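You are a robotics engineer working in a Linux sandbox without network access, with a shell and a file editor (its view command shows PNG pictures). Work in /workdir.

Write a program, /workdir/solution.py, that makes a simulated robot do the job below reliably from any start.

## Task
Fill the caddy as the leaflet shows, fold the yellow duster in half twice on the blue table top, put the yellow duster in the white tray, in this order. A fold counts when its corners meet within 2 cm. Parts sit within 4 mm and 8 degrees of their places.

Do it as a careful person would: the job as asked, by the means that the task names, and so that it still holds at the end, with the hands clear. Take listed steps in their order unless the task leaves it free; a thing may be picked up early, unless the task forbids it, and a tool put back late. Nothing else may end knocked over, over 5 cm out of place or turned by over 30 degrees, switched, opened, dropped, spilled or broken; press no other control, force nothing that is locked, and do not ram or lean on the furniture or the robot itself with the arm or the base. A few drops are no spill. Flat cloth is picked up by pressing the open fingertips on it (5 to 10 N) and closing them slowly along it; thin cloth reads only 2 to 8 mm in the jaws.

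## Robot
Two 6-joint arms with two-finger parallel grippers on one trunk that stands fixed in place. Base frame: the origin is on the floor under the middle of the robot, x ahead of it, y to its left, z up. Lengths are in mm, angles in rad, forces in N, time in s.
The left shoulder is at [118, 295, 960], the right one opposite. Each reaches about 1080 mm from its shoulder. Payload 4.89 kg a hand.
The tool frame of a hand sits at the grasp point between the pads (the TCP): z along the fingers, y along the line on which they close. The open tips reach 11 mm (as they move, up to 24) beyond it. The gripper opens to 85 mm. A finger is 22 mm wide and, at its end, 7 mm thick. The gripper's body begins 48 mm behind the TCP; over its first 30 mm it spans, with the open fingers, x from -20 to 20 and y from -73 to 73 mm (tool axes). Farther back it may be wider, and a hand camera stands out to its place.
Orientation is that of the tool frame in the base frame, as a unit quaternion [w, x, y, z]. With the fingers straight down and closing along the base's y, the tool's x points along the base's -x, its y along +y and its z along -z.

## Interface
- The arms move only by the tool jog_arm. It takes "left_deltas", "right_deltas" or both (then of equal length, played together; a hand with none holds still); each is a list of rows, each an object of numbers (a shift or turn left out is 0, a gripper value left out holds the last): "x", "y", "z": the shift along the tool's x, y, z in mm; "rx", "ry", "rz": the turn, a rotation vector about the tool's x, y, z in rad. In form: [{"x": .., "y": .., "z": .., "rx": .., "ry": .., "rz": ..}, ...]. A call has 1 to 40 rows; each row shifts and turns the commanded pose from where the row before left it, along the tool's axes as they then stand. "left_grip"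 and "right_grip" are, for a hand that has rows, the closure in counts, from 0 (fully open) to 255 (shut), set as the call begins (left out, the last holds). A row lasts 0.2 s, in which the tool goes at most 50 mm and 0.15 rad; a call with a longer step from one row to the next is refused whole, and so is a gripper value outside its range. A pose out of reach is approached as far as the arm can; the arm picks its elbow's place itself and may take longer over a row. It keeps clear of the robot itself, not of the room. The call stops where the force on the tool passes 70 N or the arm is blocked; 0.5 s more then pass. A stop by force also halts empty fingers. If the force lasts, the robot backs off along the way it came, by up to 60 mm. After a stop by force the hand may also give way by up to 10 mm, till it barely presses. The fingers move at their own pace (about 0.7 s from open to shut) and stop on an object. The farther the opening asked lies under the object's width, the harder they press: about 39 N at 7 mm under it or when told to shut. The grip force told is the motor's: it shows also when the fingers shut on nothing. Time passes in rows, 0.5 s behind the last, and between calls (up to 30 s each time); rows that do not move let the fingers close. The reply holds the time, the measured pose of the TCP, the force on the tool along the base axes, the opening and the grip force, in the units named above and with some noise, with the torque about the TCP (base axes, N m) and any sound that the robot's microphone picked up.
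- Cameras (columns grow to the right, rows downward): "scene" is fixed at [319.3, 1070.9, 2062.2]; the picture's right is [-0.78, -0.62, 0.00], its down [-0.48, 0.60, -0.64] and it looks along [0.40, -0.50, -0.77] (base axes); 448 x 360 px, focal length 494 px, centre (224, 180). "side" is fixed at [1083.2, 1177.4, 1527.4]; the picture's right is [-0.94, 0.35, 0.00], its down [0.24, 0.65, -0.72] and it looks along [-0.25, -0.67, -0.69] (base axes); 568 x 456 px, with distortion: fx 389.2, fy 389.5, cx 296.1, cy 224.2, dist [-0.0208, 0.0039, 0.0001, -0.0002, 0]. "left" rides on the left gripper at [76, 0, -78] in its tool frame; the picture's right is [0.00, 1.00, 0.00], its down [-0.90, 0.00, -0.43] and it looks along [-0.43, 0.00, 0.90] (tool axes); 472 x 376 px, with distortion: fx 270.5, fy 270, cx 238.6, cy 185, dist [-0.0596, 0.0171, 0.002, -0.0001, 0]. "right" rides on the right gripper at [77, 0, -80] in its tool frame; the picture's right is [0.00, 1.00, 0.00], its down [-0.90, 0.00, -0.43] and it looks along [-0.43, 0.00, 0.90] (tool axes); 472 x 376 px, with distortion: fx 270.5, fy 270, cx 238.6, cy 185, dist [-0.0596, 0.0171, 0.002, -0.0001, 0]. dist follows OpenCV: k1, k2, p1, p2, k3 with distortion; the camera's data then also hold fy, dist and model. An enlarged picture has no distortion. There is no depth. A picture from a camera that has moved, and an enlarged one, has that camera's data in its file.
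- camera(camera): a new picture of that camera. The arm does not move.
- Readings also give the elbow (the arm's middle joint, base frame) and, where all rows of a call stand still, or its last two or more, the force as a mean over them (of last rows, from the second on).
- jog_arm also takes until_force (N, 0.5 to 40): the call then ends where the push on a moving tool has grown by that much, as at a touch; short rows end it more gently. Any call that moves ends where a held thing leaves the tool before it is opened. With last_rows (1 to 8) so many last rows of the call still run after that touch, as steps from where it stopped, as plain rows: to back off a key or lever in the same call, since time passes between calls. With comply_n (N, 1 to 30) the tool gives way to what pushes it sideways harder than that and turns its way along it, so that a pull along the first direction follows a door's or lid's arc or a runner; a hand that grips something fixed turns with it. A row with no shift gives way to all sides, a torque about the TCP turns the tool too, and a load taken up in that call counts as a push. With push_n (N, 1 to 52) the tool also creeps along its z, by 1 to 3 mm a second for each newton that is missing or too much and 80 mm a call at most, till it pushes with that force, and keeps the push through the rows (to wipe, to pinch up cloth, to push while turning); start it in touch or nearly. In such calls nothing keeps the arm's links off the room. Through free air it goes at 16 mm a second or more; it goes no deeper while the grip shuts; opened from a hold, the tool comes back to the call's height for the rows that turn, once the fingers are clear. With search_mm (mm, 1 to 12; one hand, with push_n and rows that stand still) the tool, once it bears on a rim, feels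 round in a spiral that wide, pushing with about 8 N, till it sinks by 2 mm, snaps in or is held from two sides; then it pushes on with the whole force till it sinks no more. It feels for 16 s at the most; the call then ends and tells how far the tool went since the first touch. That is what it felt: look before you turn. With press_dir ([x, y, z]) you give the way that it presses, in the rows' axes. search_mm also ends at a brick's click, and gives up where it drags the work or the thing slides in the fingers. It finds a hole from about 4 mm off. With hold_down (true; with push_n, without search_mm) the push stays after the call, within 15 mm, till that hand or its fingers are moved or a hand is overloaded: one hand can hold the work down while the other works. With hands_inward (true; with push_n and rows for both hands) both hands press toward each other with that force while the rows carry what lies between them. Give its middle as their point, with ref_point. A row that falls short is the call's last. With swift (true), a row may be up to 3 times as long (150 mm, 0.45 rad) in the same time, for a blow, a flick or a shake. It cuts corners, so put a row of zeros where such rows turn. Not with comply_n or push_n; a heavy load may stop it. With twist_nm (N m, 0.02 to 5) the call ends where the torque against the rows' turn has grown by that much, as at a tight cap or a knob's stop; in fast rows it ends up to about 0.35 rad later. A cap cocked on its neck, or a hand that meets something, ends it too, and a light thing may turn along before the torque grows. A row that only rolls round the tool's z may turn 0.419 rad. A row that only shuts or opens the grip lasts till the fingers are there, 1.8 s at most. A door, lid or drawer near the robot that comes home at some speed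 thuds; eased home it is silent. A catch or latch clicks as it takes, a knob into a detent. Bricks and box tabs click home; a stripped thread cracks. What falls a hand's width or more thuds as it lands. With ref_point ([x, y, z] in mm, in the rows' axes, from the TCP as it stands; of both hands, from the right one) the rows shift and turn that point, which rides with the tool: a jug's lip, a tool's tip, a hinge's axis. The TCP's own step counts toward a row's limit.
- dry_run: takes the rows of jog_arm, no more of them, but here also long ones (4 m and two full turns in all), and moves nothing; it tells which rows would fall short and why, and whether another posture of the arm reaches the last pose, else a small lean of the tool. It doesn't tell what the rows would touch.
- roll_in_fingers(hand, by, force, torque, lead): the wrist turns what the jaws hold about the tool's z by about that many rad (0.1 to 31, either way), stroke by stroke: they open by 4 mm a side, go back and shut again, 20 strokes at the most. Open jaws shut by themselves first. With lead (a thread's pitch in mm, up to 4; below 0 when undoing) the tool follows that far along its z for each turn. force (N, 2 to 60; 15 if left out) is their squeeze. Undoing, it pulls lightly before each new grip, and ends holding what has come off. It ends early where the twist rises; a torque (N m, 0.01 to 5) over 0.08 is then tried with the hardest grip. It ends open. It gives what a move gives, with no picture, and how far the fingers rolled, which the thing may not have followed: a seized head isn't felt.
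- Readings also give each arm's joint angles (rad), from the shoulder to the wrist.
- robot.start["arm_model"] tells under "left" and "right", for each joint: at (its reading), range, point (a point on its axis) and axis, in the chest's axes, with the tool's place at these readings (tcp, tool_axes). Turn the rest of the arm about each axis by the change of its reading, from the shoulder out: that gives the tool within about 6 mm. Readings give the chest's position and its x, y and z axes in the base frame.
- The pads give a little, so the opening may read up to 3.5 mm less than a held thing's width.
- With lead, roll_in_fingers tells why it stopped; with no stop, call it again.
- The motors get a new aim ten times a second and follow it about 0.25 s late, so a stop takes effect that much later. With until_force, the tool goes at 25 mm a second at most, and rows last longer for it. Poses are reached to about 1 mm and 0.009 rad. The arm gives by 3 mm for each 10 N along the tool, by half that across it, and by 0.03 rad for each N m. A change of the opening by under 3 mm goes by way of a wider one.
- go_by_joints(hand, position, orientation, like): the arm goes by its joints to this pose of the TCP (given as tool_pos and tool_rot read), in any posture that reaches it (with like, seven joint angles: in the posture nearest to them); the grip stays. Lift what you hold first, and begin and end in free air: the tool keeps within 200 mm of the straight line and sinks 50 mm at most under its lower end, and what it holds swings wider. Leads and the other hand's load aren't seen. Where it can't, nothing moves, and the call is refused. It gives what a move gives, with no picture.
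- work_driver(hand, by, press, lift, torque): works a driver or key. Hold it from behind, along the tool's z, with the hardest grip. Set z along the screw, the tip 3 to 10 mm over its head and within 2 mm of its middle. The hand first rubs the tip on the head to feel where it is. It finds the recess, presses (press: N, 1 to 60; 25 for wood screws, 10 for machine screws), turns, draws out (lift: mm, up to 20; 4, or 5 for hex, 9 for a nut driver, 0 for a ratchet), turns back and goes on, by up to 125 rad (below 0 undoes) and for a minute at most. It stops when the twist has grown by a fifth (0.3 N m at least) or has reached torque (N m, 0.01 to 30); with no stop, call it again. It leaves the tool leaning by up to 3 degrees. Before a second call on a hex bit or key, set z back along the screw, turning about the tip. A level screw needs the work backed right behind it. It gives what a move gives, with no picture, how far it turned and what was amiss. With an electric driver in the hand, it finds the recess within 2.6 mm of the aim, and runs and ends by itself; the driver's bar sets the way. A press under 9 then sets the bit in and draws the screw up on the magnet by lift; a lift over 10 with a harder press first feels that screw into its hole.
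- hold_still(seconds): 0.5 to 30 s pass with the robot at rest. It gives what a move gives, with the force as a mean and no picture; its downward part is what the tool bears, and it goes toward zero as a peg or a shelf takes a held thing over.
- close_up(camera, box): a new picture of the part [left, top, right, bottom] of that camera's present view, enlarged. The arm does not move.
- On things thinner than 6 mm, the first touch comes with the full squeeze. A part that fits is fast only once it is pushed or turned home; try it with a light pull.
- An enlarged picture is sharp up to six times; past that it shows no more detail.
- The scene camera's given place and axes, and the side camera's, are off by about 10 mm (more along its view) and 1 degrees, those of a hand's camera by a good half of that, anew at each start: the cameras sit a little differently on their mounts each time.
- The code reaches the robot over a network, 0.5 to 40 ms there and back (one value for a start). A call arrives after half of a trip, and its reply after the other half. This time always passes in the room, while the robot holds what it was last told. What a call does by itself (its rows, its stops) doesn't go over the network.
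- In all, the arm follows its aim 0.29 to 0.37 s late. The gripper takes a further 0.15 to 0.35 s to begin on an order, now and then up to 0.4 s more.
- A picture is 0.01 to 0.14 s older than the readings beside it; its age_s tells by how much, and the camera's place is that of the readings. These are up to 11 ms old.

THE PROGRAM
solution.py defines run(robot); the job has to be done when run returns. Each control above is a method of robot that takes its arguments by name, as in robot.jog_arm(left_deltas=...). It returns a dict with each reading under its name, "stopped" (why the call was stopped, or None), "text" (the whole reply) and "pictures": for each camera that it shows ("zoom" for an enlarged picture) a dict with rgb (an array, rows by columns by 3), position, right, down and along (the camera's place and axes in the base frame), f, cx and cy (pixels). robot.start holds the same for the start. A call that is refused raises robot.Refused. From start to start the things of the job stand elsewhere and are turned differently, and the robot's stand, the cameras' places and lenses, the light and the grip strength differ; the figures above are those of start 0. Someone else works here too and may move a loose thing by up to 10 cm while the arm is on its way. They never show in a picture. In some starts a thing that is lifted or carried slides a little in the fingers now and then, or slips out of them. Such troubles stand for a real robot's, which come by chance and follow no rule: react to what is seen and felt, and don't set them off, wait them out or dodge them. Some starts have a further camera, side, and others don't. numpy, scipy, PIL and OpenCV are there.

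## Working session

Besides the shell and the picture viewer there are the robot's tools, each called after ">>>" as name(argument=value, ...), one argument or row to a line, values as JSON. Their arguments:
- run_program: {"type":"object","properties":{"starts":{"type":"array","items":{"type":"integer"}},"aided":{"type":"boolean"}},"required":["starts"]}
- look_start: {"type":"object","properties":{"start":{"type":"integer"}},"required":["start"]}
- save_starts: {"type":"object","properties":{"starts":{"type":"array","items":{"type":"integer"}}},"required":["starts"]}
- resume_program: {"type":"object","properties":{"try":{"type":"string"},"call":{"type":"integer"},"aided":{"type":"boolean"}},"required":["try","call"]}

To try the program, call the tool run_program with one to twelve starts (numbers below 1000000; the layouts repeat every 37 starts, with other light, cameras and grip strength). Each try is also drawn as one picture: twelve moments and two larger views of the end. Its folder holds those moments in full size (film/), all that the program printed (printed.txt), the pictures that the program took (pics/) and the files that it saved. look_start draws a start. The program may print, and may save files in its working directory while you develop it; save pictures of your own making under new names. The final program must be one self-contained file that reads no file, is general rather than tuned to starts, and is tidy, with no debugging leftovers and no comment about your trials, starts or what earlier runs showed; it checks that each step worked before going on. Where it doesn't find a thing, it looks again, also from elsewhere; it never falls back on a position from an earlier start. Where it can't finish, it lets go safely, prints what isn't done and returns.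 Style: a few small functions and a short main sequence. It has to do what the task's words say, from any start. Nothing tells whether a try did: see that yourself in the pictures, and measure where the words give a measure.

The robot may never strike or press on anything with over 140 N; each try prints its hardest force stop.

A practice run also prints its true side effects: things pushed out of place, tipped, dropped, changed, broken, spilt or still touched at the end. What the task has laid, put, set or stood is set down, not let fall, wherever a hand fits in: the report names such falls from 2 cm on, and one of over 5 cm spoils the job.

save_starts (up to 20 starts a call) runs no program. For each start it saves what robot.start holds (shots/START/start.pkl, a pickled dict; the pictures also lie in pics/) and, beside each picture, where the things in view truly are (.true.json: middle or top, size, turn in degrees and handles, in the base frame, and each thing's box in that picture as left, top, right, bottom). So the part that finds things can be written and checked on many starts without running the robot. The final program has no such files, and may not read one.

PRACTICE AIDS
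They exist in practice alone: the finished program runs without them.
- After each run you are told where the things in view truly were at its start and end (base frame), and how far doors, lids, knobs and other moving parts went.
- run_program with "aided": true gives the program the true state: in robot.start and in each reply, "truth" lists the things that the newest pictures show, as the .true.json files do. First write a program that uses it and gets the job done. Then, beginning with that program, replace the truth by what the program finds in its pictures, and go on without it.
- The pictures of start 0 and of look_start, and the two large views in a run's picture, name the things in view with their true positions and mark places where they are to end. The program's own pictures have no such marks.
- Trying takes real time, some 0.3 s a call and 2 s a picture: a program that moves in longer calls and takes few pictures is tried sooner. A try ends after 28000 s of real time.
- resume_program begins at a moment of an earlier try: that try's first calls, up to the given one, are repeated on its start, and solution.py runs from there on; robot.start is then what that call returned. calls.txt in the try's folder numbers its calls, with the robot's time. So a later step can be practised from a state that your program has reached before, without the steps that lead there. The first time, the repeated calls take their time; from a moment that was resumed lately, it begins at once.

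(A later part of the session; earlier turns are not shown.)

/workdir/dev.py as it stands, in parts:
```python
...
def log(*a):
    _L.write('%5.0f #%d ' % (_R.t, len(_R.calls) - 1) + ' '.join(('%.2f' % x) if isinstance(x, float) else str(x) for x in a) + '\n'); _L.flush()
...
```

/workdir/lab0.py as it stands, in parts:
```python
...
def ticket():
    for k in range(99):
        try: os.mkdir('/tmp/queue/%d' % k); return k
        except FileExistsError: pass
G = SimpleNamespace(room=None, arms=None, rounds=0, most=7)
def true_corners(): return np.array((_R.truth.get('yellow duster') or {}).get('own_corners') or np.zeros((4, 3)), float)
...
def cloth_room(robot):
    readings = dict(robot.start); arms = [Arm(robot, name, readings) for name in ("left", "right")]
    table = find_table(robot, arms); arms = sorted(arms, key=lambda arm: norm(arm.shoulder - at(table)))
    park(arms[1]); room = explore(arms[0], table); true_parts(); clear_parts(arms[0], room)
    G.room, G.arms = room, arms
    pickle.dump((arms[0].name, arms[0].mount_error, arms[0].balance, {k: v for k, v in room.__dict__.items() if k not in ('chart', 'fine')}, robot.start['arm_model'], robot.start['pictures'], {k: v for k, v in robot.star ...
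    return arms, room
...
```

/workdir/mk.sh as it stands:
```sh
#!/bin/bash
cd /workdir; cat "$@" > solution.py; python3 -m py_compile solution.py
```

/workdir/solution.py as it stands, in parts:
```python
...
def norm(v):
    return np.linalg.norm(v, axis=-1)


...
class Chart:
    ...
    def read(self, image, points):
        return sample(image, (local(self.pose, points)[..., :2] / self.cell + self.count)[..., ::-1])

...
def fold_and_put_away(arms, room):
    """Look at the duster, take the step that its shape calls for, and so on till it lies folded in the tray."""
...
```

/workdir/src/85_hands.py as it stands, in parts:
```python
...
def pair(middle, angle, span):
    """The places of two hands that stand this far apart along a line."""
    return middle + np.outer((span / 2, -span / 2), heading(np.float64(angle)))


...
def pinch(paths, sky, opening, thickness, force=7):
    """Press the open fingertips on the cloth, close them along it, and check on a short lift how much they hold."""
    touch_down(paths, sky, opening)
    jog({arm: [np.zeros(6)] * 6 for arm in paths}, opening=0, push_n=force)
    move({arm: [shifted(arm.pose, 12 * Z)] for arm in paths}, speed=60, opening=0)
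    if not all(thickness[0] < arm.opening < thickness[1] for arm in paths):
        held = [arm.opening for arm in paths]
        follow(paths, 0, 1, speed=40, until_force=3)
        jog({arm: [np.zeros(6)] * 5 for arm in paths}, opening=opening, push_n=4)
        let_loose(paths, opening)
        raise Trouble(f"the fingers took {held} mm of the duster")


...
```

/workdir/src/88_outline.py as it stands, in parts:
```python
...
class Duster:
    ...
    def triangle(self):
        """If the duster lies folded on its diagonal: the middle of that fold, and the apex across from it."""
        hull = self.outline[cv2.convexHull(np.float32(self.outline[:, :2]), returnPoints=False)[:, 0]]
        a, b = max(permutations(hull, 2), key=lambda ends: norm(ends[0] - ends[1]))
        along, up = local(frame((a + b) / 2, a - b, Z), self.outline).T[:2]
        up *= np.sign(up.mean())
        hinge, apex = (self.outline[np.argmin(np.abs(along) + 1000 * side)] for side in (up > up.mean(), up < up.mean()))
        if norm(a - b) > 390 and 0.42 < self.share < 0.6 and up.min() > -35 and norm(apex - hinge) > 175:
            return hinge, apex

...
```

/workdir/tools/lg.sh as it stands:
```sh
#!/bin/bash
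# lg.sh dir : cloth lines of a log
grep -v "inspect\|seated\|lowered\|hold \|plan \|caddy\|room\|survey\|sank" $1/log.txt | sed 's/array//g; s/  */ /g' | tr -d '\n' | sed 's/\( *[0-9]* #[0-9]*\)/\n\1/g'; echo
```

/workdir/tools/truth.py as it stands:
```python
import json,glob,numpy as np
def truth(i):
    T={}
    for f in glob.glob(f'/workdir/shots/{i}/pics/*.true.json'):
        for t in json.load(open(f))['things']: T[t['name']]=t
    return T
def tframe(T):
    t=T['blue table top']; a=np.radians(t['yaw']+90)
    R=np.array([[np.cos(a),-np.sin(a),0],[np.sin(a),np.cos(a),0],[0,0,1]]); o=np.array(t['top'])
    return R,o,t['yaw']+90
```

View /workdir/view/a.png

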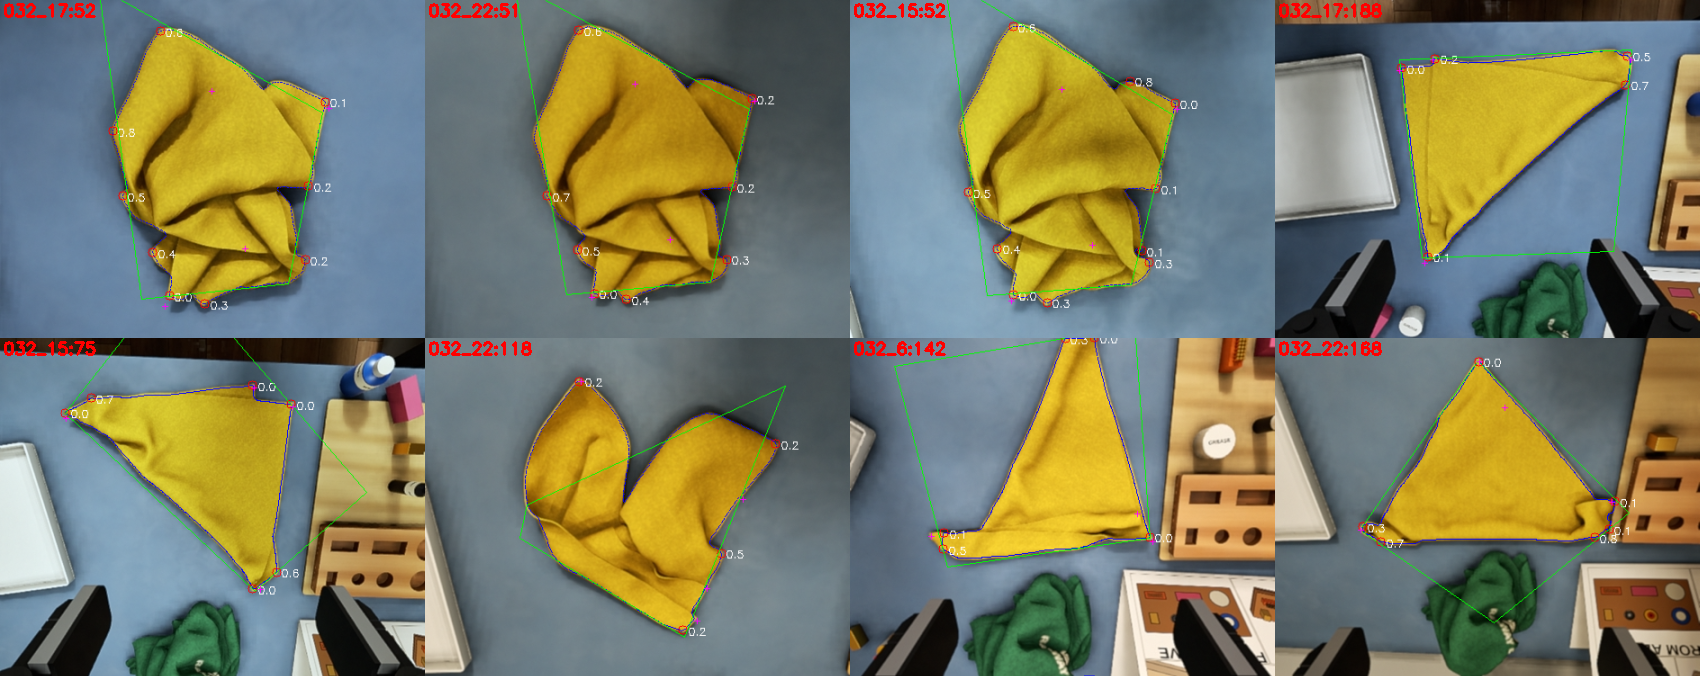

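```bash
cd /workdir; sed -i 's/norm(apex - hinge) > 175/norm(apex - hinge) > 150/' src/88_outline.py; cat > exp.py <<'E'

_MOST = 4
def _run(robot):
    global BITE, CORNER_OPENING, APEX_BITE, APEX_OPENING, APEX_FORCE, fetch
    k = ticket(); G.most = 6
    BITE, CORNER_OPENING = ((24, 32), (28, 40))[k // 2 % 2]
    APEX_BITE, APEX_OPENING, APEX_FORCE = ((40, 30, 5), (32, 24, 5), (45, 40, 7), (40, 30, 3), (34, 30, 7))[k % 5]
    log('variant', k, BITE, CORNER_OPENING, APEX_BITE, APEX_OPENING, APEX_FORCE)
    f0 = fetch
    def fetch(arm, room, sky, duster):
        if G.rounds == 1: duster.bluntness = norm(duster.tips - true_corners()[(3, 1)[k % 2]]) / 30
        f0(arm, room, sky, duster)
    arms, room = cloth_room(robot)
    fold_and_put_away(arms, room)
E
./mk.sh src/[0-9]*.py dev.py lab0.py exp.py; rm -rf /tmp/queue; mkdir /tmp/queue; python3 -c "import ast;ast.parse(open('solution.py').read())"; python3 -m pyflakes solution.py 2>/dev/null | head
```

```text
(no output)
```

>>> run_program(
  starts=[15,3,22,20,10,17,28,6,4,9],
  aided=true,
)

```text
start 15: the program ran to its end; ended at 209 s after 128 calls; force stops 0; side effects: none; picture: runs/033_start15/film.png
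truly, at the start (base frame, mm): cleaner bottle middle [593.0, 442.0, 779.0], turned -50.0 degrees; oil bottle middle [611.0, 381.0, 779.0], turned -110.0 degrees; graphite tube middle [730.0, 525.0, 794.0], turned -90.0 degrees; wheel gauge middle [678.0, 523.0, 766.0], turned 179.0 degrees; grease pot middle [706.0, 424.0, 766.0], turned 86.0 degrees; abrasive block middle [617.0, 504.0, 765.0], turned -155.0 degrees; wheel brush middle [604.0, 748.0, 758.0], turned -70.0 degrees; yellow duster middle [723.0, 195.0, 758.0], its own corners [[765.0, 220.0, 741.0], [810.0, 153.0, 763.0], [641.0, 191.0, 741.0], [654.0, 284.0, 741.0]], 23% lying open; blue table top top [880.0, 250.0, 740.0], turned -90.0 degrees; white tray inside top [815.0, -98.0, 744.0], turned -80.0 degrees; white tray middle [815.0, -98.0, 751.0], turned -80.0 degrees; small parts board middle [765.0, 520.0, 744.0], turned -90.0 degrees
truly, at the end (base frame, mm): cleaner bottle middle [593.0, 442.0, 779.0], turned -50.0 degrees; oil bottle middle [599.0, 690.0, 779.0], turned -110.0 degrees; graphite tube middle [730.0, 525.0, 794.0], turned -90.0 degrees; wheel gauge middle [678.0, 523.0, 766.0], turned 180.0 degrees; grease pot middle [653.0, 691.0, 757.0], turned 86.0 degrees; abrasive block middle [617.0, 504.0, 765.0], turned -155.0 degrees; wheel brush middle [604.0, 748.0, 758.0], turned -70.0 degrees; yellow duster middle [773.0, 300.0, 753.0], its own corners [[820.0, 193.0, 741.0], [925.0, 409.0, 745.0], [731.0, 241.0, 742.0], [647.0, 171.0, 747.0]], 36% lying open; blue table top top [880.0, 250.0, 740.0], turned -90.0 degrees; white tray inside top [815.0, -98.0, 744.0], turned -80.0 degrees; track care caddy middle [848.0, 520.0, 760.0], turned -90.0 degrees; green t-shirt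 middle [1049.0, 220.0, 775.0], its own corners (two of the hem, then the upper outer ends) [[968.0, 225.0, 742.0], [1044.0, 243.0, 741.0], [1065.0, 122.0, 741.0], [988.0, 293.0, 743.0]], the middle of its top edge [1141.0, 167.0, 742.0], 18% lying open; small parts board middle [765.0, 520.0, 744.0], turned -90.0 degrees

start 3: the program ran to its end; ended at 287 s after 146 calls; force stops 0; side effects: none; picture: runs/033_start3/film.png
truly, at the start (base frame, mm): cleaner bottle middle [803.0, 249.0, 779.0], turned 68.0 degrees; oil bottle middle [635.0, 267.0, 752.0], turned 179.0 degrees; graphite tube middle [730.0, 425.0, 794.0], turned -90.0 degrees; wheel gauge middle [623.0, 369.0, 766.0], turned -119.0 degrees; grease pot middle [740.0, 367.0, 766.0], turned 95.0 degrees; abrasive block middle [640.0, 428.0, 765.0], turned -90.0 degrees; wheel brush middle [687.0, 425.0, 767.0], turned -90.0 degrees; yellow duster middle [723.0, 95.0, 758.0], its own corners [[765.0, 120.0, 741.0], [810.0, 53.0, 763.0], [641.0, 91.0, 741.0], [654.0, 184.0, 741.0]], 23% lying open; blue table top top [880.0, 150.0, 740.0], turned -90.0 degrees; white tray inside top [815.0, -184.0, 744.0], turned -116.0 degrees; small parts board middle [765.0, 420.0, 744.0], turned -90.0 degrees; white tray middle [815.0, -184.0, 751.0], turned -116.0 degrees
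truly, at the end (base frame, mm): cleaner bottle middle [617.0, 592.0, 779.0], turned 68.0 degrees; oil bottle middle [632.0, 254.0, 753.0], turned 177.0 degrees; graphite tube middle [730.0, 425.0, 794.0], turned -90.0 degrees; wheel gauge middle [623.0, 369.0, 766.0], turned -119.0 degrees; grease pot middle [740.0, 367.0, 766.0], turned 95.0 degrees; abrasive block middle [640.0, 428.0, 765.0], turned -90.0 degrees; wheel brush middle [687.0, 425.0, 767.0], turned -90.0 degrees; yellow duster middle [831.0, 210.0, 751.0], its own corners [[764.0, 76.0, 744.0], [881.0, 256.0, 748.0], [892.0, 205.0, 741.0], [786.0, 150.0, 741.0]], 37% lying open; blue table top top [880.0, 150.0, 740.0], turned -90.0 degrees; white tray inside top [815.0, -184.0, 744.0], turned -116.0 degrees; track care caddy middle [848.0, 420.0, 760.0], turned -90.0 degrees; green t-shirt middle [1049.0, 120.0, 775.0], its own corners (two of the hem, then the upper outer ends) [[968.0, 125.0, 742.0], [1044.0, 143.0, 741.0], [1065.0, 22.0, 741.0], [988.0, 193.0, 743.0]], the middle of its top edge [1141.0, 67.0, 742.0], 18% lying open; small parts board middle [765.0, 420.0, 744.0], turned -90.0 degrees; caddy leaflet middle [1046.0, 499.0, 873.0], turned -86.0 degrees

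start 22: the program ran to its end; ended at 264 s after 146 calls; force stops 0; side effects: none; picture: runs/033_start22/film.png
truly, at the start (base frame, mm): cleaner bottle middle [830.0, 542.0, 788.0], turned -90.0 degrees; oil bottle middle [724.0, 366.0, 788.0], turned -9.0 degrees; graphite tube middle [830.0, 475.0, 794.0], turned -90.0 degrees; wheel gauge middle [871.0, 392.0, 766.0], turned -2.0 degrees; grease pot middle [730.0, 429.0, 766.0], turned -8.0 degrees; abrasive block middle [959.0, 297.0, 756.0], turned -47.0 degrees; wheel brush middle [787.0, 475.0, 767.0], turned -90.0 degrees; yellow duster middle [823.0, 145.0, 758.0], its own corners [[865.0, 170.0, 741.0], [910.0, 103.0, 763.0], [741.0, 141.0, 741.0], [754.0, 234.0, 741.0]], 23% lying open; blue table top top [980.0, 200.0, 740.0], turned -90.0 degrees; white tray inside top [906.0, -172.0, 744.0], turned -87.0 degrees; small parts board middle [865.0, 470.0, 744.0], turned -90.0 degrees
truly, at the end (base frame, mm): cleaner bottle middle [830.0, 542.0, 788.0], turned -90.0 degrees; oil bottle middle [717.0, 638.0, 779.0], turned -9.0 degrees; graphite tube middle [830.0, 475.0, 794.0], turned -90.0 degrees; wheel gauge middle [871.0, 392.0, 766.0], turned -2.0 degrees; grease pot middle [730.0, 429.0, 766.0], turned -8.0 degrees; abrasive block middle [901.0, 301.0, 756.0], turned -45.0 degrees; wheel brush middle [787.0, 475.0, 767.0], turned -90.0 degrees; yellow duster middle [931.0, 232.0, 754.0], its own corners [[938.0, 298.0, 741.0], [1046.0, 343.0, 741.0], [1007.0, 187.0, 743.0], [786.0, 100.0, 764.0]], 31% lying open; blue table top top [980.0, 200.0, 740.0], turned -90.0 degrees; white tray inside top [906.0, -172.0, 744.0], turned -87.0 degrees; track care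 caddy middle [948.0, 470.0, 760.0], turned -90.0 degrees; small parts board middle [865.0, 470.0, 744.0], turned -90.0 degrees; green t-shirt middle [1149.0, 170.0, 775.0], its own corners (two of the hem, then the upper outer ends) [[1068.0, 175.0, 742.0], [1144.0, 193.0, 741.0], [1165.0, 72.0, 741.0], [1088.0, 243.0, 743.0]], the middle of its top edge [1241.0, 117.0, 742.0], 18% lying open

start 20: the program ran to its end; ended at 337 s after 176 calls; force stops 0; side effects: none; picture: runs/033_start20/film.png
truly, at the start (base frame, mm): cleaner bottle middle [780.0, 592.0, 788.0], turned -90.0 degrees; oil bottle middle [666.0, 479.0, 788.0], turned 108.0 degrees; graphite tube middle [780.0, 525.0, 794.0], turned -90.0 degrees; wheel gauge middle [772.0, 483.0, 766.0], turned -57.0 degrees; grease pot middle [669.0, 350.0, 757.0], turned 162.0 degrees; abrasive block middle [748.0, 412.0, 765.0], turned -179.0 degrees; wheel brush middle [815.0, 450.0, 767.0], turned 92.0 degrees; yellow duster middle [773.0, 195.0, 758.0], its own corners [[815.0, 220.0, 741.0], [860.0, 153.0, 763.0], [691.0, 191.0, 741.0], [704.0, 284.0, 741.0]], 23% lying open; blue table top top [930.0, 250.0, 740.0], turned -90.0 degrees; white tray inside top [854.0, -81.0, 744.0], turned -119.0 degrees; white tray middle [854.0, -81.0, 751.0], turned -119.0 degrees; track rubber middle [390.0, 870.0, 760.0], turned 15.0 degrees; small parts board middle [815.0, 520.0, 744.0], turned -90.0 degrees
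truly, at the end (base frame, mm): cleaner bottle middle [780.0, 592.0, 788.0], turned -90.0 degrees; oil bottle middle [697.0, 439.0, 762.0], turned 36.0 degrees; graphite tube middle [780.0, 525.0, 794.0], turned -90.0 degrees; wheel gauge middle [772.0, 483.0, 766.0], turned -57.0 degrees; grease pot middle [718.0, 690.0, 757.0], turned 162.0 degrees; abrasive block middle [651.0, 685.0, 756.0], turned -172.0 degrees; wheel brush middle [815.0, 450.0, 767.0], turned 92.0 degrees; yellow duster middle [756.0, 258.0, 744.0], its own corners [[645.0, 387.0, 741.0], [970.0, 362.0, 751.0], [650.0, 339.0, 741.0], [679.0, 102.0, 741.0]], 51% lying open; blue table top top [930.0, 250.0, 740.0], turned -90.0 degrees; white tray inside top [854.0, -81.0, 744.0], turned -119.0 degrees; track care caddy middle [898.0, 520.0, 760.0], turned -90.0 degrees; small parts board middle [815.0, 520.0, 744.0], turned -90.0 degrees; green t-shirt middle [1099.0, 220.0, 775.0], its own corners (two of the hem, then the upper outer ends) [[1018.0, 225.0, 742.0], [1094.0, 243.0, 741.0], [1115.0, 122.0, 741.0], [1038.0, 293.0, 743.0]], the middle of its top edge [1191.0, 167.0, 742.0], 18% lying open

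start 10: the program ran to its end; ended at 307 s after 151 calls; force stops 0; side effects: none; picture: runs/033_start10/film.png
truly, at the start (base frame, mm): cleaner bottle middle [730.0, 592.0, 788.0], turned -90.0 degrees; oil bottle middle [680.0, 435.0, 788.0], turned -23.0 degrees; graphite tube middle [730.0, 525.0, 794.0], turned -90.0 degrees; wheel gauge middle [650.0, 600.0, 766.0], turned -90.0 degrees; grease pot middle [743.0, 311.0, 757.0], turned -134.0 degrees; abrasive block middle [614.0, 362.0, 756.0], turned 76.0 degrees; wheel brush middle [617.0, 460.0, 767.0], turned 89.0 degrees; yellow duster middle [723.0, 195.0, 758.0], its own corners [[765.0, 220.0, 741.0], [810.0, 153.0, 763.0], [641.0, 191.0, 741.0], [654.0, 284.0, 741.0]], 23% lying open; blue table top top [880.0, 250.0, 740.0], turned -90.0 degrees; white tray inside top [829.0, -156.0, 744.0], turned -83.0 degrees
truly, at the end (base frame, mm): cleaner bottle middle [730.0, 592.0, 788.0], turned -90.0 degrees; oil bottle middle [714.0, 382.0, 752.0], turned 63.0 degrees; graphite tube middle [730.0, 525.0, 794.0], turned -90.0 degrees; wheel gauge middle [650.0, 600.0, 766.0], turned -90.0 degrees; grease pot middle [617.0, 693.0, 757.0], turned -134.0 degrees; abrasive block middle [669.0, 694.0, 756.0], turned 76.0 degrees; wheel brush middle [617.0, 460.0, 767.0], turned 89.0 degrees; yellow duster middle [710.0, 245.0, 743.0], its own corners [[923.0, 367.0, 744.0], [602.0, 381.0, 747.0], [557.0, 69.0, 744.0], [618.0, 306.0, 743.0]], 59% lying open; blue table top top [880.0, 250.0, 740.0], turned -90.0 degrees; white tray inside top [829.0, -156.0, 744.0], turned -83.0 degrees; track care caddy middle [848.0, 520.0, 760.0], turned -90.0 degrees; small parts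 board middle [765.0, 520.0, 744.0], turned -90.0 degrees; green t-shirt middle [1049.0, 220.0, 775.0], its own corners (two of the hem, then the upper outer ends) [[968.0, 225.0, 742.0], [1044.0, 243.0, 741.0], [1065.0, 122.0, 741.0], [988.0, 293.0, 743.0]], the middle of its top edge [1141.0, 167.0, 742.0], 18% lying open

start 17: the program ran to its end; ended at 185 s after 116 calls; force stops 0; side effects: none; picture: runs/033_start17/film.png
truly, at the start (base frame, mm): cleaner bottle middle [726.0, -237.0, 788.0], turned -160.0 degrees; oil bottle middle [655.0, -151.0, 752.0], turned 45.0 degrees; graphite tube middle [817.0, -215.0, 794.0], turned -135.0 degrees; wheel gauge middle [822.0, -261.0, 766.0], turned 83.0 degrees; grease pot middle [761.0, -304.0, 766.0], turned 12.0 degrees; abrasive block middle [614.0, -270.0, 756.0], turned 98.0 degrees; wheel brush middle [725.0, -129.0, 764.0], turned 136.0 degrees; yellow duster middle [579.0, -444.0, 758.0], its own corners [[626.0, -456.0, 741.0], [610.0, -535.0, 763.0], [518.0, -388.0, 741.0], [592.0, -332.0, 741.0]], 23% lying open; blue table top top [729.0, -516.0, 740.0], turned -135.0 degrees; white tray inside top [361.0, -677.0, 744.0], turned -129.0 degrees; white tray middle [361.0, -677.0, 751.0], turned -129.0 degrees
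truly, at the end (base frame, mm): cleaner bottle middle [726.0, -237.0, 788.0], turned -160.0 degrees; oil bottle middle [655.0, -151.0, 752.0], turned 45.0 degrees; graphite tube middle [817.0, -215.0, 794.0], turned -135.0 degrees; wheel gauge middle [822.0, -261.0, 766.0], turned 83.0 degrees; grease pot middle [671.0, -808.0, 757.0], turned 12.0 degrees; abrasive block middle [627.0, -849.0, 756.0], turned 98.0 degrees; wheel brush middle [725.0, -129.0, 764.0], turned 136.0 degrees; yellow duster middle [641.0, -541.0, 752.0], its own corners [[572.0, -621.0, 741.0], [603.0, -703.0, 754.0], [607.0, -518.0, 741.0], [645.0, -380.0, 744.0]], 35% lying open; blue table top top [729.0, -516.0, 740.0], turned -135.0 degrees; white tray inside top [361.0, -677.0, 744.0], turned -129.0 degrees; green t-shirt middle [827.0, -656.0, 775.0], its own corners (two of the hem, then the upper outer ends) [[773.0, -596.0, 742.0], [840.0, -637.0, 741.0], [769.0, -738.0, 741.0], [836.0, -562.0, 743.0]], the middle of its top edge [855.0, -759.0, 742.0], 18% lying open

start 28: the program ran to its end; ended at 323 s after 175 calls; force stops 0; side effects: none; picture: runs/033_start28/film.png
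truly, at the start (base frame, mm): cleaner bottle middle [899.0, -133.0, 788.0], turned -135.0 degrees; oil bottle middle [721.0, -155.0, 788.0], turned -78.0 degrees; graphite tube middle [852.0, -180.0, 794.0], turned -135.0 degrees; wheel gauge middle [659.0, -189.0, 757.0], turned 5.0 degrees; grease pot middle [822.0, -239.0, 766.0], turned 89.0 degrees; abrasive block middle [791.0, -114.0, 765.0], turned -135.0 degrees; wheel brush middle [763.0, -298.0, 748.0], turned 154.0 degrees; yellow duster middle [614.0, -409.0, 758.0], its own corners [[661.0, -421.0, 741.0], [646.0, -499.0, 763.0], [553.0, -353.0, 741.0], [628.0, -297.0, 741.0]], 23% lying open; blue table top top [764.0, -481.0, 740.0], turned -135.0 degrees; white tray inside top [435.0, -663.0, 744.0], turned -148.0 degrees; white tray middle [435.0, -663.0, 751.0], turned -148.0 degrees
truly, at the end (base frame, mm): cleaner bottle middle [899.0, -133.0, 788.0], turned -135.0 degrees; oil bottle middle [721.0, -155.0, 788.0], turned -78.0 degrees; graphite tube middle [852.0, -180.0, 794.0], turned -135.0 degrees; wheel gauge middle [708.0, -769.0, 757.0], turned 5.0 degrees; grease pot middle [822.0, -239.0, 766.0], turned 89.0 degrees; abrasive block middle [791.0, -114.0, 765.0], turned -135.0 degrees; wheel brush middle [663.0, -814.0, 748.0], turned 153.0 degrees; yellow duster middle [546.0, -429.0, 745.0], its own corners [[406.0, -446.0, 741.0], [629.0, -647.0, 746.0], [381.0, -427.0, 745.0], [623.0, -203.0, 746.0]], 51% lying open; blue table top top [764.0, -481.0, 740.0], turned -135.0 degrees; white tray inside top [435.0, -663.0, 744.0], turned -148.0 degrees; white tray middle [435.0, -663.0, 751.0], turned -148.0 degrees; green t-shirt middle [862.0, -621.0, 775.0], its own corners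 (two of the hem, then the upper outer ends) [[808.0, -561.0, 742.0], [875.0, -602.0, 741.0], [804.0, -702.0, 741.0], [871.0, -527.0, 743.0]], the middle of its top edge [890.0, -723.0, 742.0], 18% lying open

start 6: the program ran to its end; ended at 305 s after 170 calls; force stops 0; side effects: none; picture: runs/033_start6/film.png
truly, at the start (base frame, mm): cleaner bottle middle [900.0, -203.0, 788.0], turned -135.0 degrees; oil bottle middle [791.0, -444.0, 779.0], turned 134.0 degrees; graphite tube middle [852.0, -251.0, 794.0], turned -135.0 degrees; wheel gauge middle [679.0, -229.0, 751.0], turned -119.0 degrees; grease pot middle [821.0, -313.0, 766.0], turned 53.0 degrees; abrasive block middle [791.0, -185.0, 765.0], turned -135.0 degrees; wheel brush middle [755.0, -232.0, 767.0], turned 135.0 degrees; yellow duster middle [614.0, -480.0, 758.0], its own corners [[661.0, -491.0, 741.0], [646.0, -570.0, 763.0], [553.0, -424.0, 741.0], [628.0, -368.0, 741.0]], 23% lying open; blue table top top [764.0, -551.0, 740.0], turned -135.0 degrees; white tray inside top [416.0, -746.0, 744.0], turned -168.0 degrees; white tray middle [416.0, -746.0, 751.0], turned -168.0 degrees; model shunter middle [633.0, 654.0, 794.0], turned -45.0 degrees; open wagon middle [763.0, 524.0, 785.0], turned -45.0 degrees
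truly, at the end (base frame, mm): cleaner bottle middle [900.0, -203.0, 788.0], turned -135.0 degrees; oil bottle middle [709.0, -841.0, 779.0], turned 134.0 degrees; graphite tube middle [852.0, -251.0, 794.0], turned -135.0 degrees; wheel gauge middle [660.0, -883.0, 751.0], turned -119.0 degrees; grease pot middle [821.0, -313.0, 766.0], turned 53.0 degrees; abrasive block middle [791.0, -185.0, 765.0], turned -135.0 degrees; wheel brush middle [755.0, -232.0, 767.0], turned 135.0 degrees; yellow duster middle [614.0, -542.0, 749.0], its own corners [[664.0, -571.0, 741.0], [640.0, -746.0, 741.0], [662.0, -561.0, 741.0], [591.0, -312.0, 742.0]], 51% lying open; blue table top top [764.0, -551.0, 740.0], turned -135.0 degrees; white tray inside top [416.0, -746.0, 744.0], turned -168.0 degrees; white tray middle [416.0, -746.0, 751.0], turned -168.0 degrees; green t-shirt middle [862.0, -692.0, 775.0], its own corners (two of the hem, then the upper outer ends) [[808.0, -632.0, 742.0], [875.0, -672.0, 741.0], [804.0, -773.0, 741.0], [871.0, -597.0, 743.0]], the middle of its top edge [890.0, -794.0, 742.0], 18% lying open; small parts board middle [873.0, -279.0, 744.0], turned -135.0 degrees; track care caddy middle [932.0, -338.0, 760.0], turned -135.0 degrees

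start 4: the program ran to its end; ended at 289 s after 147 calls; force stops 0; side effects: none; picture: runs/033_start4/film.png
truly, at the start (base frame, mm): cleaner bottle middle [829.0, -203.0, 788.0], turned -135.0 degrees; oil bottle middle [666.0, -340.0, 779.0], turned -28.0 degrees; graphite tube middle [781.0, -251.0, 794.0], turned -135.0 degrees; wheel gauge middle [689.0, -267.0, 766.0], turned 101.0 degrees; grease pot middle [731.0, -324.0, 766.0], turned 30.0 degrees; abrasive block middle [690.0, -208.0, 765.0], turned -123.0 degrees; wheel brush middle [586.0, -367.0, 758.0], turned 179.0 degrees; yellow duster middle [544.0, -480.0, 758.0], its own corners [[591.0, -491.0, 741.0], [575.0, -570.0, 763.0], [487.0, -424.0, 741.0], [556.0, -366.0, 741.0]], 23% lying open; blue table top top [693.0, -551.0, 740.0], turned -135.0 degrees; white tray inside top [307.0, -776.0, 744.0], turned -153.0 degrees; white tray middle [307.0, -776.0, 751.0], turned -153.0 degrees; green t-shirt middle [791.0, -692.0, 775.0], its own corners (two of the hem, then the upper outer ends) [[738.0, -632.0, 742.0], [804.0, -672.0, 741.0], [734.0, -773.0, 741.0], [800.0, -597.0, 743.0]], the middle of its top edge [820.0, -794.0, 742.0], 18% lying open; track rubber middle [749.0, 269.0, 760.0], turned -30.0 degrees
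truly, at the end (base frame, mm): cleaner bottle middle [829.0, -203.0, 788.0], turned -135.0 degrees; oil bottle middle [637.0, -842.0, 779.0], turned -29.0 degrees; graphite tube middle [781.0, -251.0, 794.0], turned -135.0 degrees; wheel gauge middle [689.0, -267.0, 766.0], turned 101.0 degrees; grease pot middle [731.0, -324.0, 766.0], turned 30.0 degrees; abrasive block middle [690.0, -208.0, 765.0], turned -123.0 degrees; wheel brush middle [593.0, -885.0, 758.0], turned 179.0 degrees; yellow duster middle [589.0, -593.0, 756.0], its own corners [[602.0, -536.0, 741.0], [629.0, -728.0, 744.0], [586.0, -566.0, 748.0], [630.0, -467.0, 748.0]], 26% lying open; blue table top top [693.0, -551.0, 740.0], turned -135.0 degrees; white tray inside top [307.0, -776.0, 744.0], turned -153.0 degrees; green t-shirt middle [791.0, -692.0, 775.0], its own corners (two of the hem, then the upper outer ends) [[738.0, -632.0, 742.0], [804.0, -672.0, 741.0], [734.0, -773.0, 741.0], [800.0, -597.0, 743.0]], the middle of its top edge [820.0, -794.0, 742.0], 18% lying open

start 9: the program ran to its end; ended at 310 s after 158 calls; force stops 0; side effects: none; picture: runs/033_start9/film.png
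truly, at the start (base frame, mm): cleaner bottle middle [829.0, -203.0, 788.0], turned -135.0 degrees; oil bottle middle [634.0, -322.0, 752.0], turned 128.0 degrees; graphite tube middle [781.0, -251.0, 794.0], turned -135.0 degrees; wheel gauge middle [782.0, -58.0, 757.0], turned -10.0 degrees; grease pot middle [541.0, -328.0, 757.0], turned -76.0 degrees; abrasive block middle [657.0, -374.0, 756.0], turned 62.0 degrees; wheel brush middle [717.0, -240.0, 767.0], turned 105.0 degrees; yellow duster middle [543.0, -480.0, 758.0], its own corners [[591.0, -491.0, 741.0], [575.0, -570.0, 763.0], [483.0, -424.0, 741.0], [557.0, -368.0, 741.0]], 23% lying open; blue table top top [693.0, -551.0, 740.0], turned -135.0 degrees; white tray inside top [364.0, -770.0, 744.0], turned -143.0 degrees; white tray middle [364.0, -770.0, 751.0], turned -143.0 degrees; green t-shirt middle [791.0, -692.0, 775.0], its own corners (two of the hem, then the upper outer ends) [[738.0, -632.0, 742.0], [804.0, -672.0, 741.0], [734.0, -773.0, 741.0], [800.0, -597.0, 743.0]], the middle of its top edge [820.0, -794.0, 742.0], 18% lying open
truly, at the end (base frame, mm): cleaner bottle middle [829.0, -203.0, 788.0], turned -135.0 degrees; oil bottle middle [631.0, -344.0, 753.0], turned 129.0 degrees; graphite tube middle [781.0, -251.0, 794.0], turned -135.0 degrees; wheel gauge middle [782.0, -58.0, 757.0], turned -10.0 degrees; grease pot middle [640.0, -838.0, 757.0], turned -81.0 degrees; abrasive block middle [594.0, -885.0, 756.0], turned 62.0 degrees; wheel brush middle [717.0, -240.0, 767.0], turned 105.0 degrees; yellow duster middle [531.0, -479.0, 745.0], its own corners [[371.0, -508.0, 744.0], [589.0, -707.0, 745.0], [396.0, -440.0, 741.0], [591.0, -318.0, 745.0]], 49%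 lying open; blue table top top [693.0, -551.0, 740.0], turned -135.0 degrees; white tray inside top [364.0, -770.0, 744.0], turned -143.0 degrees; green t-shirt middle [791.0, -692.0, 775.0], its own corners (two of the hem, then the upper outer ends) [[738.0, -632.0, 742.0], [804.0, -672.0, 741.0], [734.0, -773.0, 741.0], [800.0, -597.0, 743.0]], the middle of its top edge [820.0, -794.0, 742.0], 18% lying open
```

```bash
cd /workdir; for n in 15 3 22 20 10 17 28 6 4 9; do echo == $n; bash tools/lg.sh runs/033_start$n | grep -v "moved\|end, cpu\|^$" | sed 's/sides \[[^]]*\]//; s/np.float64//g; s/the fingers took//; s/mm of the duster//' | cut -c1-125; done
```

```text
== 15
 0 #0 variant 8 24 32 40 30 3
 85 #52 SEE 0.24 [167. 216.]  rag 56 as [] [-103,-33,1 -59,-101,23 -227,-59,1 -212,33,1]
 85 #53 way fetch l [-201,11] [38,121] lean [[0, 0]]
 109 #64 !!  [0.0] 
 132 #79 SEE 0.24 [172. 215.]  rag 49 as [] [-103,-33,1 -60,-101,23 -228,-59,1 -220,38,3]
 132 #80 way fetch l [-71,-82] [38,121] lean [[0, 0]]
 143 #86 w 2.3/34
 167 #98 SEE 0.37 [201. 336.]  rag 55 as [] [-48,-61,1 61,152,5 -136,-11,2 -222,-80,7]
 167 #98 !! the hands cannot get to the duster
 188 #113 SEE 0.37 [200. 335.]  rag 55 as [] [-48,-61,1 61,152,5 -136,-11,2 -222,-80,7]
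 188 #113 !! the hands cannot get to the duster
 209 #128 SEE 0.37 [200. 335.]  rag 54 as [] [-48,-61,1 61,152,5 -136,-11,2 -222,-80,7]
 209 #128 !! the hands cannot get to the duster
== 3
 0 #0 variant 6 28 40 32 24 5
 72 #42 stop: stopped in row 4 (left hand): the held thing left the tool; the commanded pose is now the measured one
 83 #51 SEE 0.24 [168. 217.]  rag 55 as [] [-110,-33,1 -65,-100,23 -234,-62,1 -221,31,1]
 83 #52 way fetch l [-207,3] [38,125] lean [[0, 0]]
 102 #58 w 1.3/31
 126 #70 SEE 0.35 [149. 333.]  rag 56 as [] [-149,-33,1 -213,-102,2 0,93,1 -23,122,3]
 126 #71 way fetch l [-40,137] [38,125] lean [[0, 0]]
 143 #77 w 2.7/30
 168 #89 SEE 0.31 [147. 334.]  rag 48 as [] [-166,-36,1 -208,-6,15 55,111,1 -71,57,1]
 168 #90 way fetch l [37,138] [38,125] lean [[37, 0]]
 180 #96 w 2.4/31
 206 #108 SEE 0.30 [159. 293.]  rag 72 as [] [-144,-19,5 -158,45,13 14,120,1 -31,51,2]
 206 #109 way fetch l [-152,-12] [38,125] lean [[0, 7]]
 219 #115 w 3.6/30
 247 #127 SEE 0.39 [194. 316.]  rag 84 as [] [38,135,11 -116,-4,16 -191,-71,10 -76,36,1]
 247 #128 way fetch l [-137,8] [38,125] lean [[0, 0]]
 262 #134 w 1.5/30
 286 #146 SEE 0.38 [171. 312.]  rag 37 as [] [-111,-77,4 7,103,8 17,52,1 -89,-3,1]
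== 22
 0 #0 variant 7 28 40 45 40 7
 86 #52 SEE 0.24 [169. 217.]  rag 52 as [] [-111,-26,2 -66,-93,24 -235,-55,2 -222,38,2]
 86 #53 way fetch l [-78,-73] [38,129] lean [[0, 10]]
 97 #59 w 3.9/21
 121 #71 SEE 0.29 [151. 351.]  rag 96 as [] [24,80,2 61,144,21 -24,-21,2 -178,-53,4]
 121 #72 way lay_as_triangle lr [44,135 -182,-60] [22,113 -260,-169] lean [[14, 10], [7, 0]]
 145 #80 w 5.2/2 3.3/21
 152 #83 span 397
 174 #94 SEE 0.50 [232. 428.]  rag 145 as [] tri [-243,130,2 54,94,19 -259,85,3 -240,-158,9]
 174 #95 way open_triangle l [-215,81] [1,-160] lean [[0, 21]]
 190 #101 w 2.8/21
 208 #112 SEE 0.24 [209. 268.]  rag 87 as [] [27,-122,13 3,63,13 -16,-156,19 -185,-114,4]
 208 #113 way fetch l [-21,27] [38,129] lean [[7, 10]]
 220 #119 w 3.5/21
 243 #131 SEE 0.32 [132. 349.]  rag 29 as [] [-37,102,2 71,146,2 31,-10,4 -190,-96,25]
 243 #131 !! the hands cannot get to the duster
 264 #146 SEE 0.32 [132. 349.]  rag 30 as [] [-37,102,2 71,146,2 31,-10,4 -190,-96,25]
== 20
 0 #0 variant 5 24 32 40 30 5
 89 #52 SEE 0.24 [169. 217.]  rag 56 as [] [-110,-24,1 -65,-91,23 -234,-53,1 -221,40,1]
 89 #53 way fetch l [-76,-74] [38,137] lean [[0, 0]]
 105 #59 w 3.2/3
 130 #71 SEE 0.46 [172. 419.]  rag 82 as [] [-36,55,1 60,158,10 -85,46,1 -205,-118,1]
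 130 #72 way lay_as_triangle lr [42,143 -211,-131] [24,123 -262,-163] lean [[0, 0], [0, 0]]
 161 #85 !!  [0.1, 0.1] 
 185 #100 SEE 0.45 [171. 413.]  rag 77 as [] [-36,55,1 62,159,2 -84,46,1 -207,-111,2]
 185 #101 way lay_as_triangle lr [40,140 -216,-121] [24,123 -262,-163] lean [[0, 0], [0, 0]]
 214 #114 !!  [0.1, 0.0] 
 238 #129 SEE 0.46 [171. 413.]  rag 74 as [] [-36,55,1 67,154,2 -84,46,1 -209,-110,2]
 238 #130 way lay_as_triangle lr [47,134 -215,-120] [24,123 -262,-163] lean [[7, 0], [0, 0]]
 258 #138 stop: stopped in row 3 (right hand): the held thing left the tool; the commanded pose is now the measured one
 258 #138 !! a move stopped in row 3 (right hand): the held thing left the tool; the commanded pose is now the measured one
 283 #153 SEE 0.46 [170. 417.]  rag 75 as [] [-36,56,1 69,154,3 -84,47,1 -203,-117,1]
 283 #154 way lay_as_triangle lr [48,136 -211,-127] [24,123 -262,-163] lean [[7, 0], [0, 0]]
 309 #162 w 1.8/39 2.0/38
 314 #165 span 405
 337 #176 SEE 0.52 [247. 426.]  rag 156 as [] tri [-280,143,1 45,118,11 -275,95,1 -246,-142,1]
== 10
 0 #0 variant 9 24 32 34 30 7
 89 #52 SEE 0.24 [169. 217.]  rag 57 as [] [-111,-34,1 -66,-101,23 -235,-63,1 -222,30,1]
 89 #53 way fetch l [-76,-84] [38,117] lean [[0, 0]]
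 102 #59 w 3.5/20
 126 #71 SEE 0.30 [159. 334.]  rag 77 as [] [19,50,1 54,132,6 -24,-27,1 -194,-69,1]
 126 #72 way fetch l [-23,-52] [38,117] lean [[0, 0]]
 142 #78 w 2.6/19
 167 #90 SEE 0.38 [231. 248.]  rag 29 as [] [-174,-44,1 -39,-5,2 15,137,1 -46,-22,2]
 167 #91 way fetch l [36,123] [38,117] lean [[0, 0]]
 179 #97 w 2.7/19
 205 #109 SEE 0.29 [173. 284.]  rag 88 as [] [-183,-28,1 -62,-11,3 44,98,1 -75,-12,7]
 205 #110 way fetch l [-169,-4] [38,117] lean [[0, 10]]
 222 #116 w 1.6/19
 252 #128 SEE 0.32 [147. 382.]  rag 83 as [] [57,137,23 -76,-18,1 -149,-113,29 -90,-1,1]
 252 #129 way lay_as_triangle lr [51,120 -150,-148] [24,103 -262,-183] lean [[7, 0], [0, 0]]
 278 #137 w 3.8/3 2.3/19
 284 #140 span 405
 307 #151 SEE 0.59 [324. 346.]  rag 200 as [] [47,113,4 -274,127,7 -319,-185,4 -258,52,3]
== 17
 0 #0 variant 1 24 32 32 24 5
 87 #52 SEE 0.24 [168. 217.]  rag 56 as [] [-109,-33,1 -65,-101,23 -234,-61,1 -221,30,1]
 87 #53 way fetch r [-77,-83] [38,-193] lean [[0, 0]]
 98 #59 w 2.9/37
 122 #71 SEE 0.36 [156. 363.]  rag 74 as [] [-31,-188,1 49,-225,14 -79,-91,1 -149,34,4]
 122 #71 !! the hands cannot get to the duster
 144 #86 SEE 0.36 [156. 363.]  rag 75 as [] [-31,-188,1 49,-225,14 -79,-91,1 -149,34,4]
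 144 #86 !! the hands cannot get to the duster
 164 #101 SEE 0.36 [156. 362.]  rag 75 as [] [-31,-188,1 49,-225,14 -79,-91,1 -149,34,4]
 164 #101 !! the hands cannot get to the duster
 185 #116 SEE 0.36 [156. 362.]  rag 74 as [] [-31,-188,1 49,-225,14 -79,-91,1 -149,34,4]
 185 #116 !! the hands cannot get to the duster
== 28
 0 #0 variant 0 24 32 40 30 5
 92 #52 SEE 0.24 [168. 217.]  rag 57 as [] [-110,-35,1 -65,-101,23 -234,-63,1 -221,30,1]
 92 #53 way fetch r [-208,6] [38,-197] lean [[0, 0]]
 118 #64 !!  [0.0] 
 139 #79 SEE 0.24 [171. 216.]  rag 49 as [] [-110,-35,1 -65,-101,23 -235,-64,1 -229,34,1]
 139 #80 way fetch r [-76,-84] [38,-197] lean [[0, 0]]
 155 #86 w 2.5/38
 179 #98 SEE 0.56 [205. 419.]  rag 90 as [] [-81,-97,1 56,-216,9 -90,-78,1 -267,66,3]
 179 #99 way lay_as_triangle rl [44,-192 -250,47] [24,-183 -262,103] lean [[0, 0], [0, 0]]
 205 #107 w 2.3/38 1.4/12
 210 #110 span 405
 233 #121 SEE 0.51 [325. 326.]  rag 225 as [] tri [-249,-208,1 52,-194,6 -278,-208,1 -274,119,8]
 233 #122 way open_triangle r [-245,-177] [10,86] lean [[0, 22]]
 257 #133 !!  [0.0] 
 278 #148 SEE 0.51 [328. 328.]  rag 226 as [] tri [-262,-221,1 40,-205,6 -291,-223,5 -279,107,6]
 278 #149 way open_triangle r [-260,-194] [-1,74] lean [[0, 28]]
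 301 #160 !!  [0.1] 
 323 #175 SEE 0.52 [330. 333.]  rag 225 as [] tri [-273,-233,1 27,-218,6 -304,-237,5 -290,93,6]
== 6
 0 #0 variant 4 24 32 34 30 7
 88 #52 SEE 0.24 [168. 216.]  rag 56 as [] [-111,-35,2 -65,-101,24 -234,-63,2 -221,29,2]
 88 #53 way fetch r [-208,6] [38,-201] lean [[0, 0]]
 109 #64 !!  [0.0] 
 130 #79 SEE 0.24 [171. 216.]  rag 49 as [] [-111,-35,2 -65,-101,24 -236,-65,2 -224,33,2]
 130 #80 way fetch r [-77,-84] [38,-201] lean [[0, 0]]
 146 #86 w 2.7/24
 170 #98 SEE 0.51 [203. 399.]  rag 107 as [] [-57,-100,2 50,-224,2 -63,-78,2 -269,58,3]
 170 #99 way lay_as_triangle rl [40,-211 -249,38] [24,-187 -262,99] lean [[0, 0], [14, 7]]
 202 #112 !!  [2.4, 0.3] 
 226 #127 SEE 0.52 [208. 402.]  rag 113 as [] [-55,-92,2 55,-225,2 -61,-80,2 -282,47,3]
 226 #128 way lay_as_triangle rl [42,-219 -262,29] [24,-187 -262,99] lean [[0, 0], [7, 7]]
 254 #141 !!  [3.0, 0.2] 
 277 #156 SEE 0.52 [204. 414.]  rag 60 as [] [-53,-90,2 57,-229,3 -60,-82,2 -289,38,3]
 277 #157 way lay_as_triangle rl [38,-223 -269,21] [24,-187 -262,99] lean [[0, 0], [7, 7]]
 305 #170 !!  [3.6, 0.0] 
== 4
 0 #0 variant 2 28 40 45 40 7
 93 #52 SEE 0.24 [168. 217.]  rag 59 as [] [-111,-33,0 -66,-100,22 -232,-59,0 -224,31,0]
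 93 #53 way fetch r [-207,4] [38,-193] lean [[0, 0]]
 105 #59 w 2.0/24
 135 #71 SEE 0.36 [178. 320.]  rag 39 as [] [-135,32,0 -195,37,1 -7,-148,0 -25,-181,0] GAPS 37 60
 135 #72 way fetch r [17,-172] [38,-193] lean [[0, 0]]
 151 #78 w 2.8/6
 176 #90 SEE 0.26 [142. 263.]  rag 35 as [] [-142,-51,8 -167,-96,1 0,-175,0 35,-143,2] GAPS 47 51
 176 #91 way fetch r [43,-199] [38,-193] lean [[0, 0]]
 188 #97 w 2.6/23
 213 #109 SEE 0.25 [156. 239.]  rag 41 as [] [-122,-48,9 -157,-102,0 22,-164,0 21,-135,2] GAPS 29 64
 213 #110 way fetch r [41,-199] [38,-193] lean [[0, 0]]
 225 #116 w 3.4/3
 250 #128 SEE 0.23 [147. 231.]  rag 68 as [] [-140,-67,14 -152,-102,1 46,-126,0 25,-109,3] GAPS 26 39
 250 #129 way fetch r [-140,-103] [38,-193] lean [[0, 0]]
 262 #135 w 8.6/22
 289 #147 SEE 0.26 [148. 290.]  rag 68 as [] [-71,-57,0 84,-174,3 -61,-89,7 -100,12,7]
== 9
 0 #0 variant 3 28 40 40 30 3
 86 #49 stop: stopped in row 3 (right hand): the held thing left the tool; the commanded pose is now the measured one
 97 #58 SEE 0.24 [168. 217.]  rag 53 as [] [-110,-33,1 -65,-101,23 -234,-62,1 -221,30,1]
 97 #59 way fetch r [-80,-80] [38,-197] lean [[0, 0]]
 113 #65 w 4.7/7
 136 #77 SEE 0.30 [181. 302.]  rag 112 as [] [-33,-197,1 47,-220,19 -125,-120,1 -118,13,8]
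 136 #78 way fetch r [37,-200] [38,-197] lean [[0, 0]]
 153 #84 w 4.3/6
 177 #96 SEE 0.31 [154. 344.]  rag 88 as [] [-6,-181,1 57,-217,12 -91,-132,1 -159,0,4]
 177 #97 dry run says no
 177 #97 !! the hands cannot get to the duster
 199 #112 SEE 0.31 [155. 344.]  rag 89 as [] [-6,-181,1 57,-217,12 -91,-132,1 -159,0,4]
 199 #113 way lay_as_triangle rl [46,-194 -167,10] [22,-181 -260,101] lean [[0, 0], [29, 0]]
 225 #121 w 5.4/19 3.7/10
 231 #124 span 346
 254 #135 SEE 0.46 [193. 400.]  rag 110 as [] [-151,-210,2 19,-195,10 -246,-78,1 -214,66,13]
 254 #136 way lay_as_triangle rl [18,-168 -232,80] [22,-181 -260,101] lean [[0, 0], [0, 0]]
 281 #144 w 9.5/29 6.4/7
 287 #147 span 398
 310 #158 SEE 0.49 [233. 429.]  rag 151 as [] tri [-254,-201,4 41,-188,5 -284,-135,1 -232,89,5]
```

```bash
cd /workdir; python3 tools/outl.py 033_15:98 033_3:70 033_20:71 033_28:98 033_6:98 033_17:71 033_22:71 033_10:71 033_22:94 033_22:112 033_20:176 033_28:121 033_28:175 033_9:158 033_10:151 033_4:71 | cut -c1-40 >/dev/null; python3 -c "
import cv2; a=cv2.imread('/workdir/view/a.png'); cv2.imwrite('/workdir/view/a.png',cv2.resize(a,None,fx=0.88,fy=0.88,interpolation=cv2.INTER_AREA))"
```

```text
(no output)
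```

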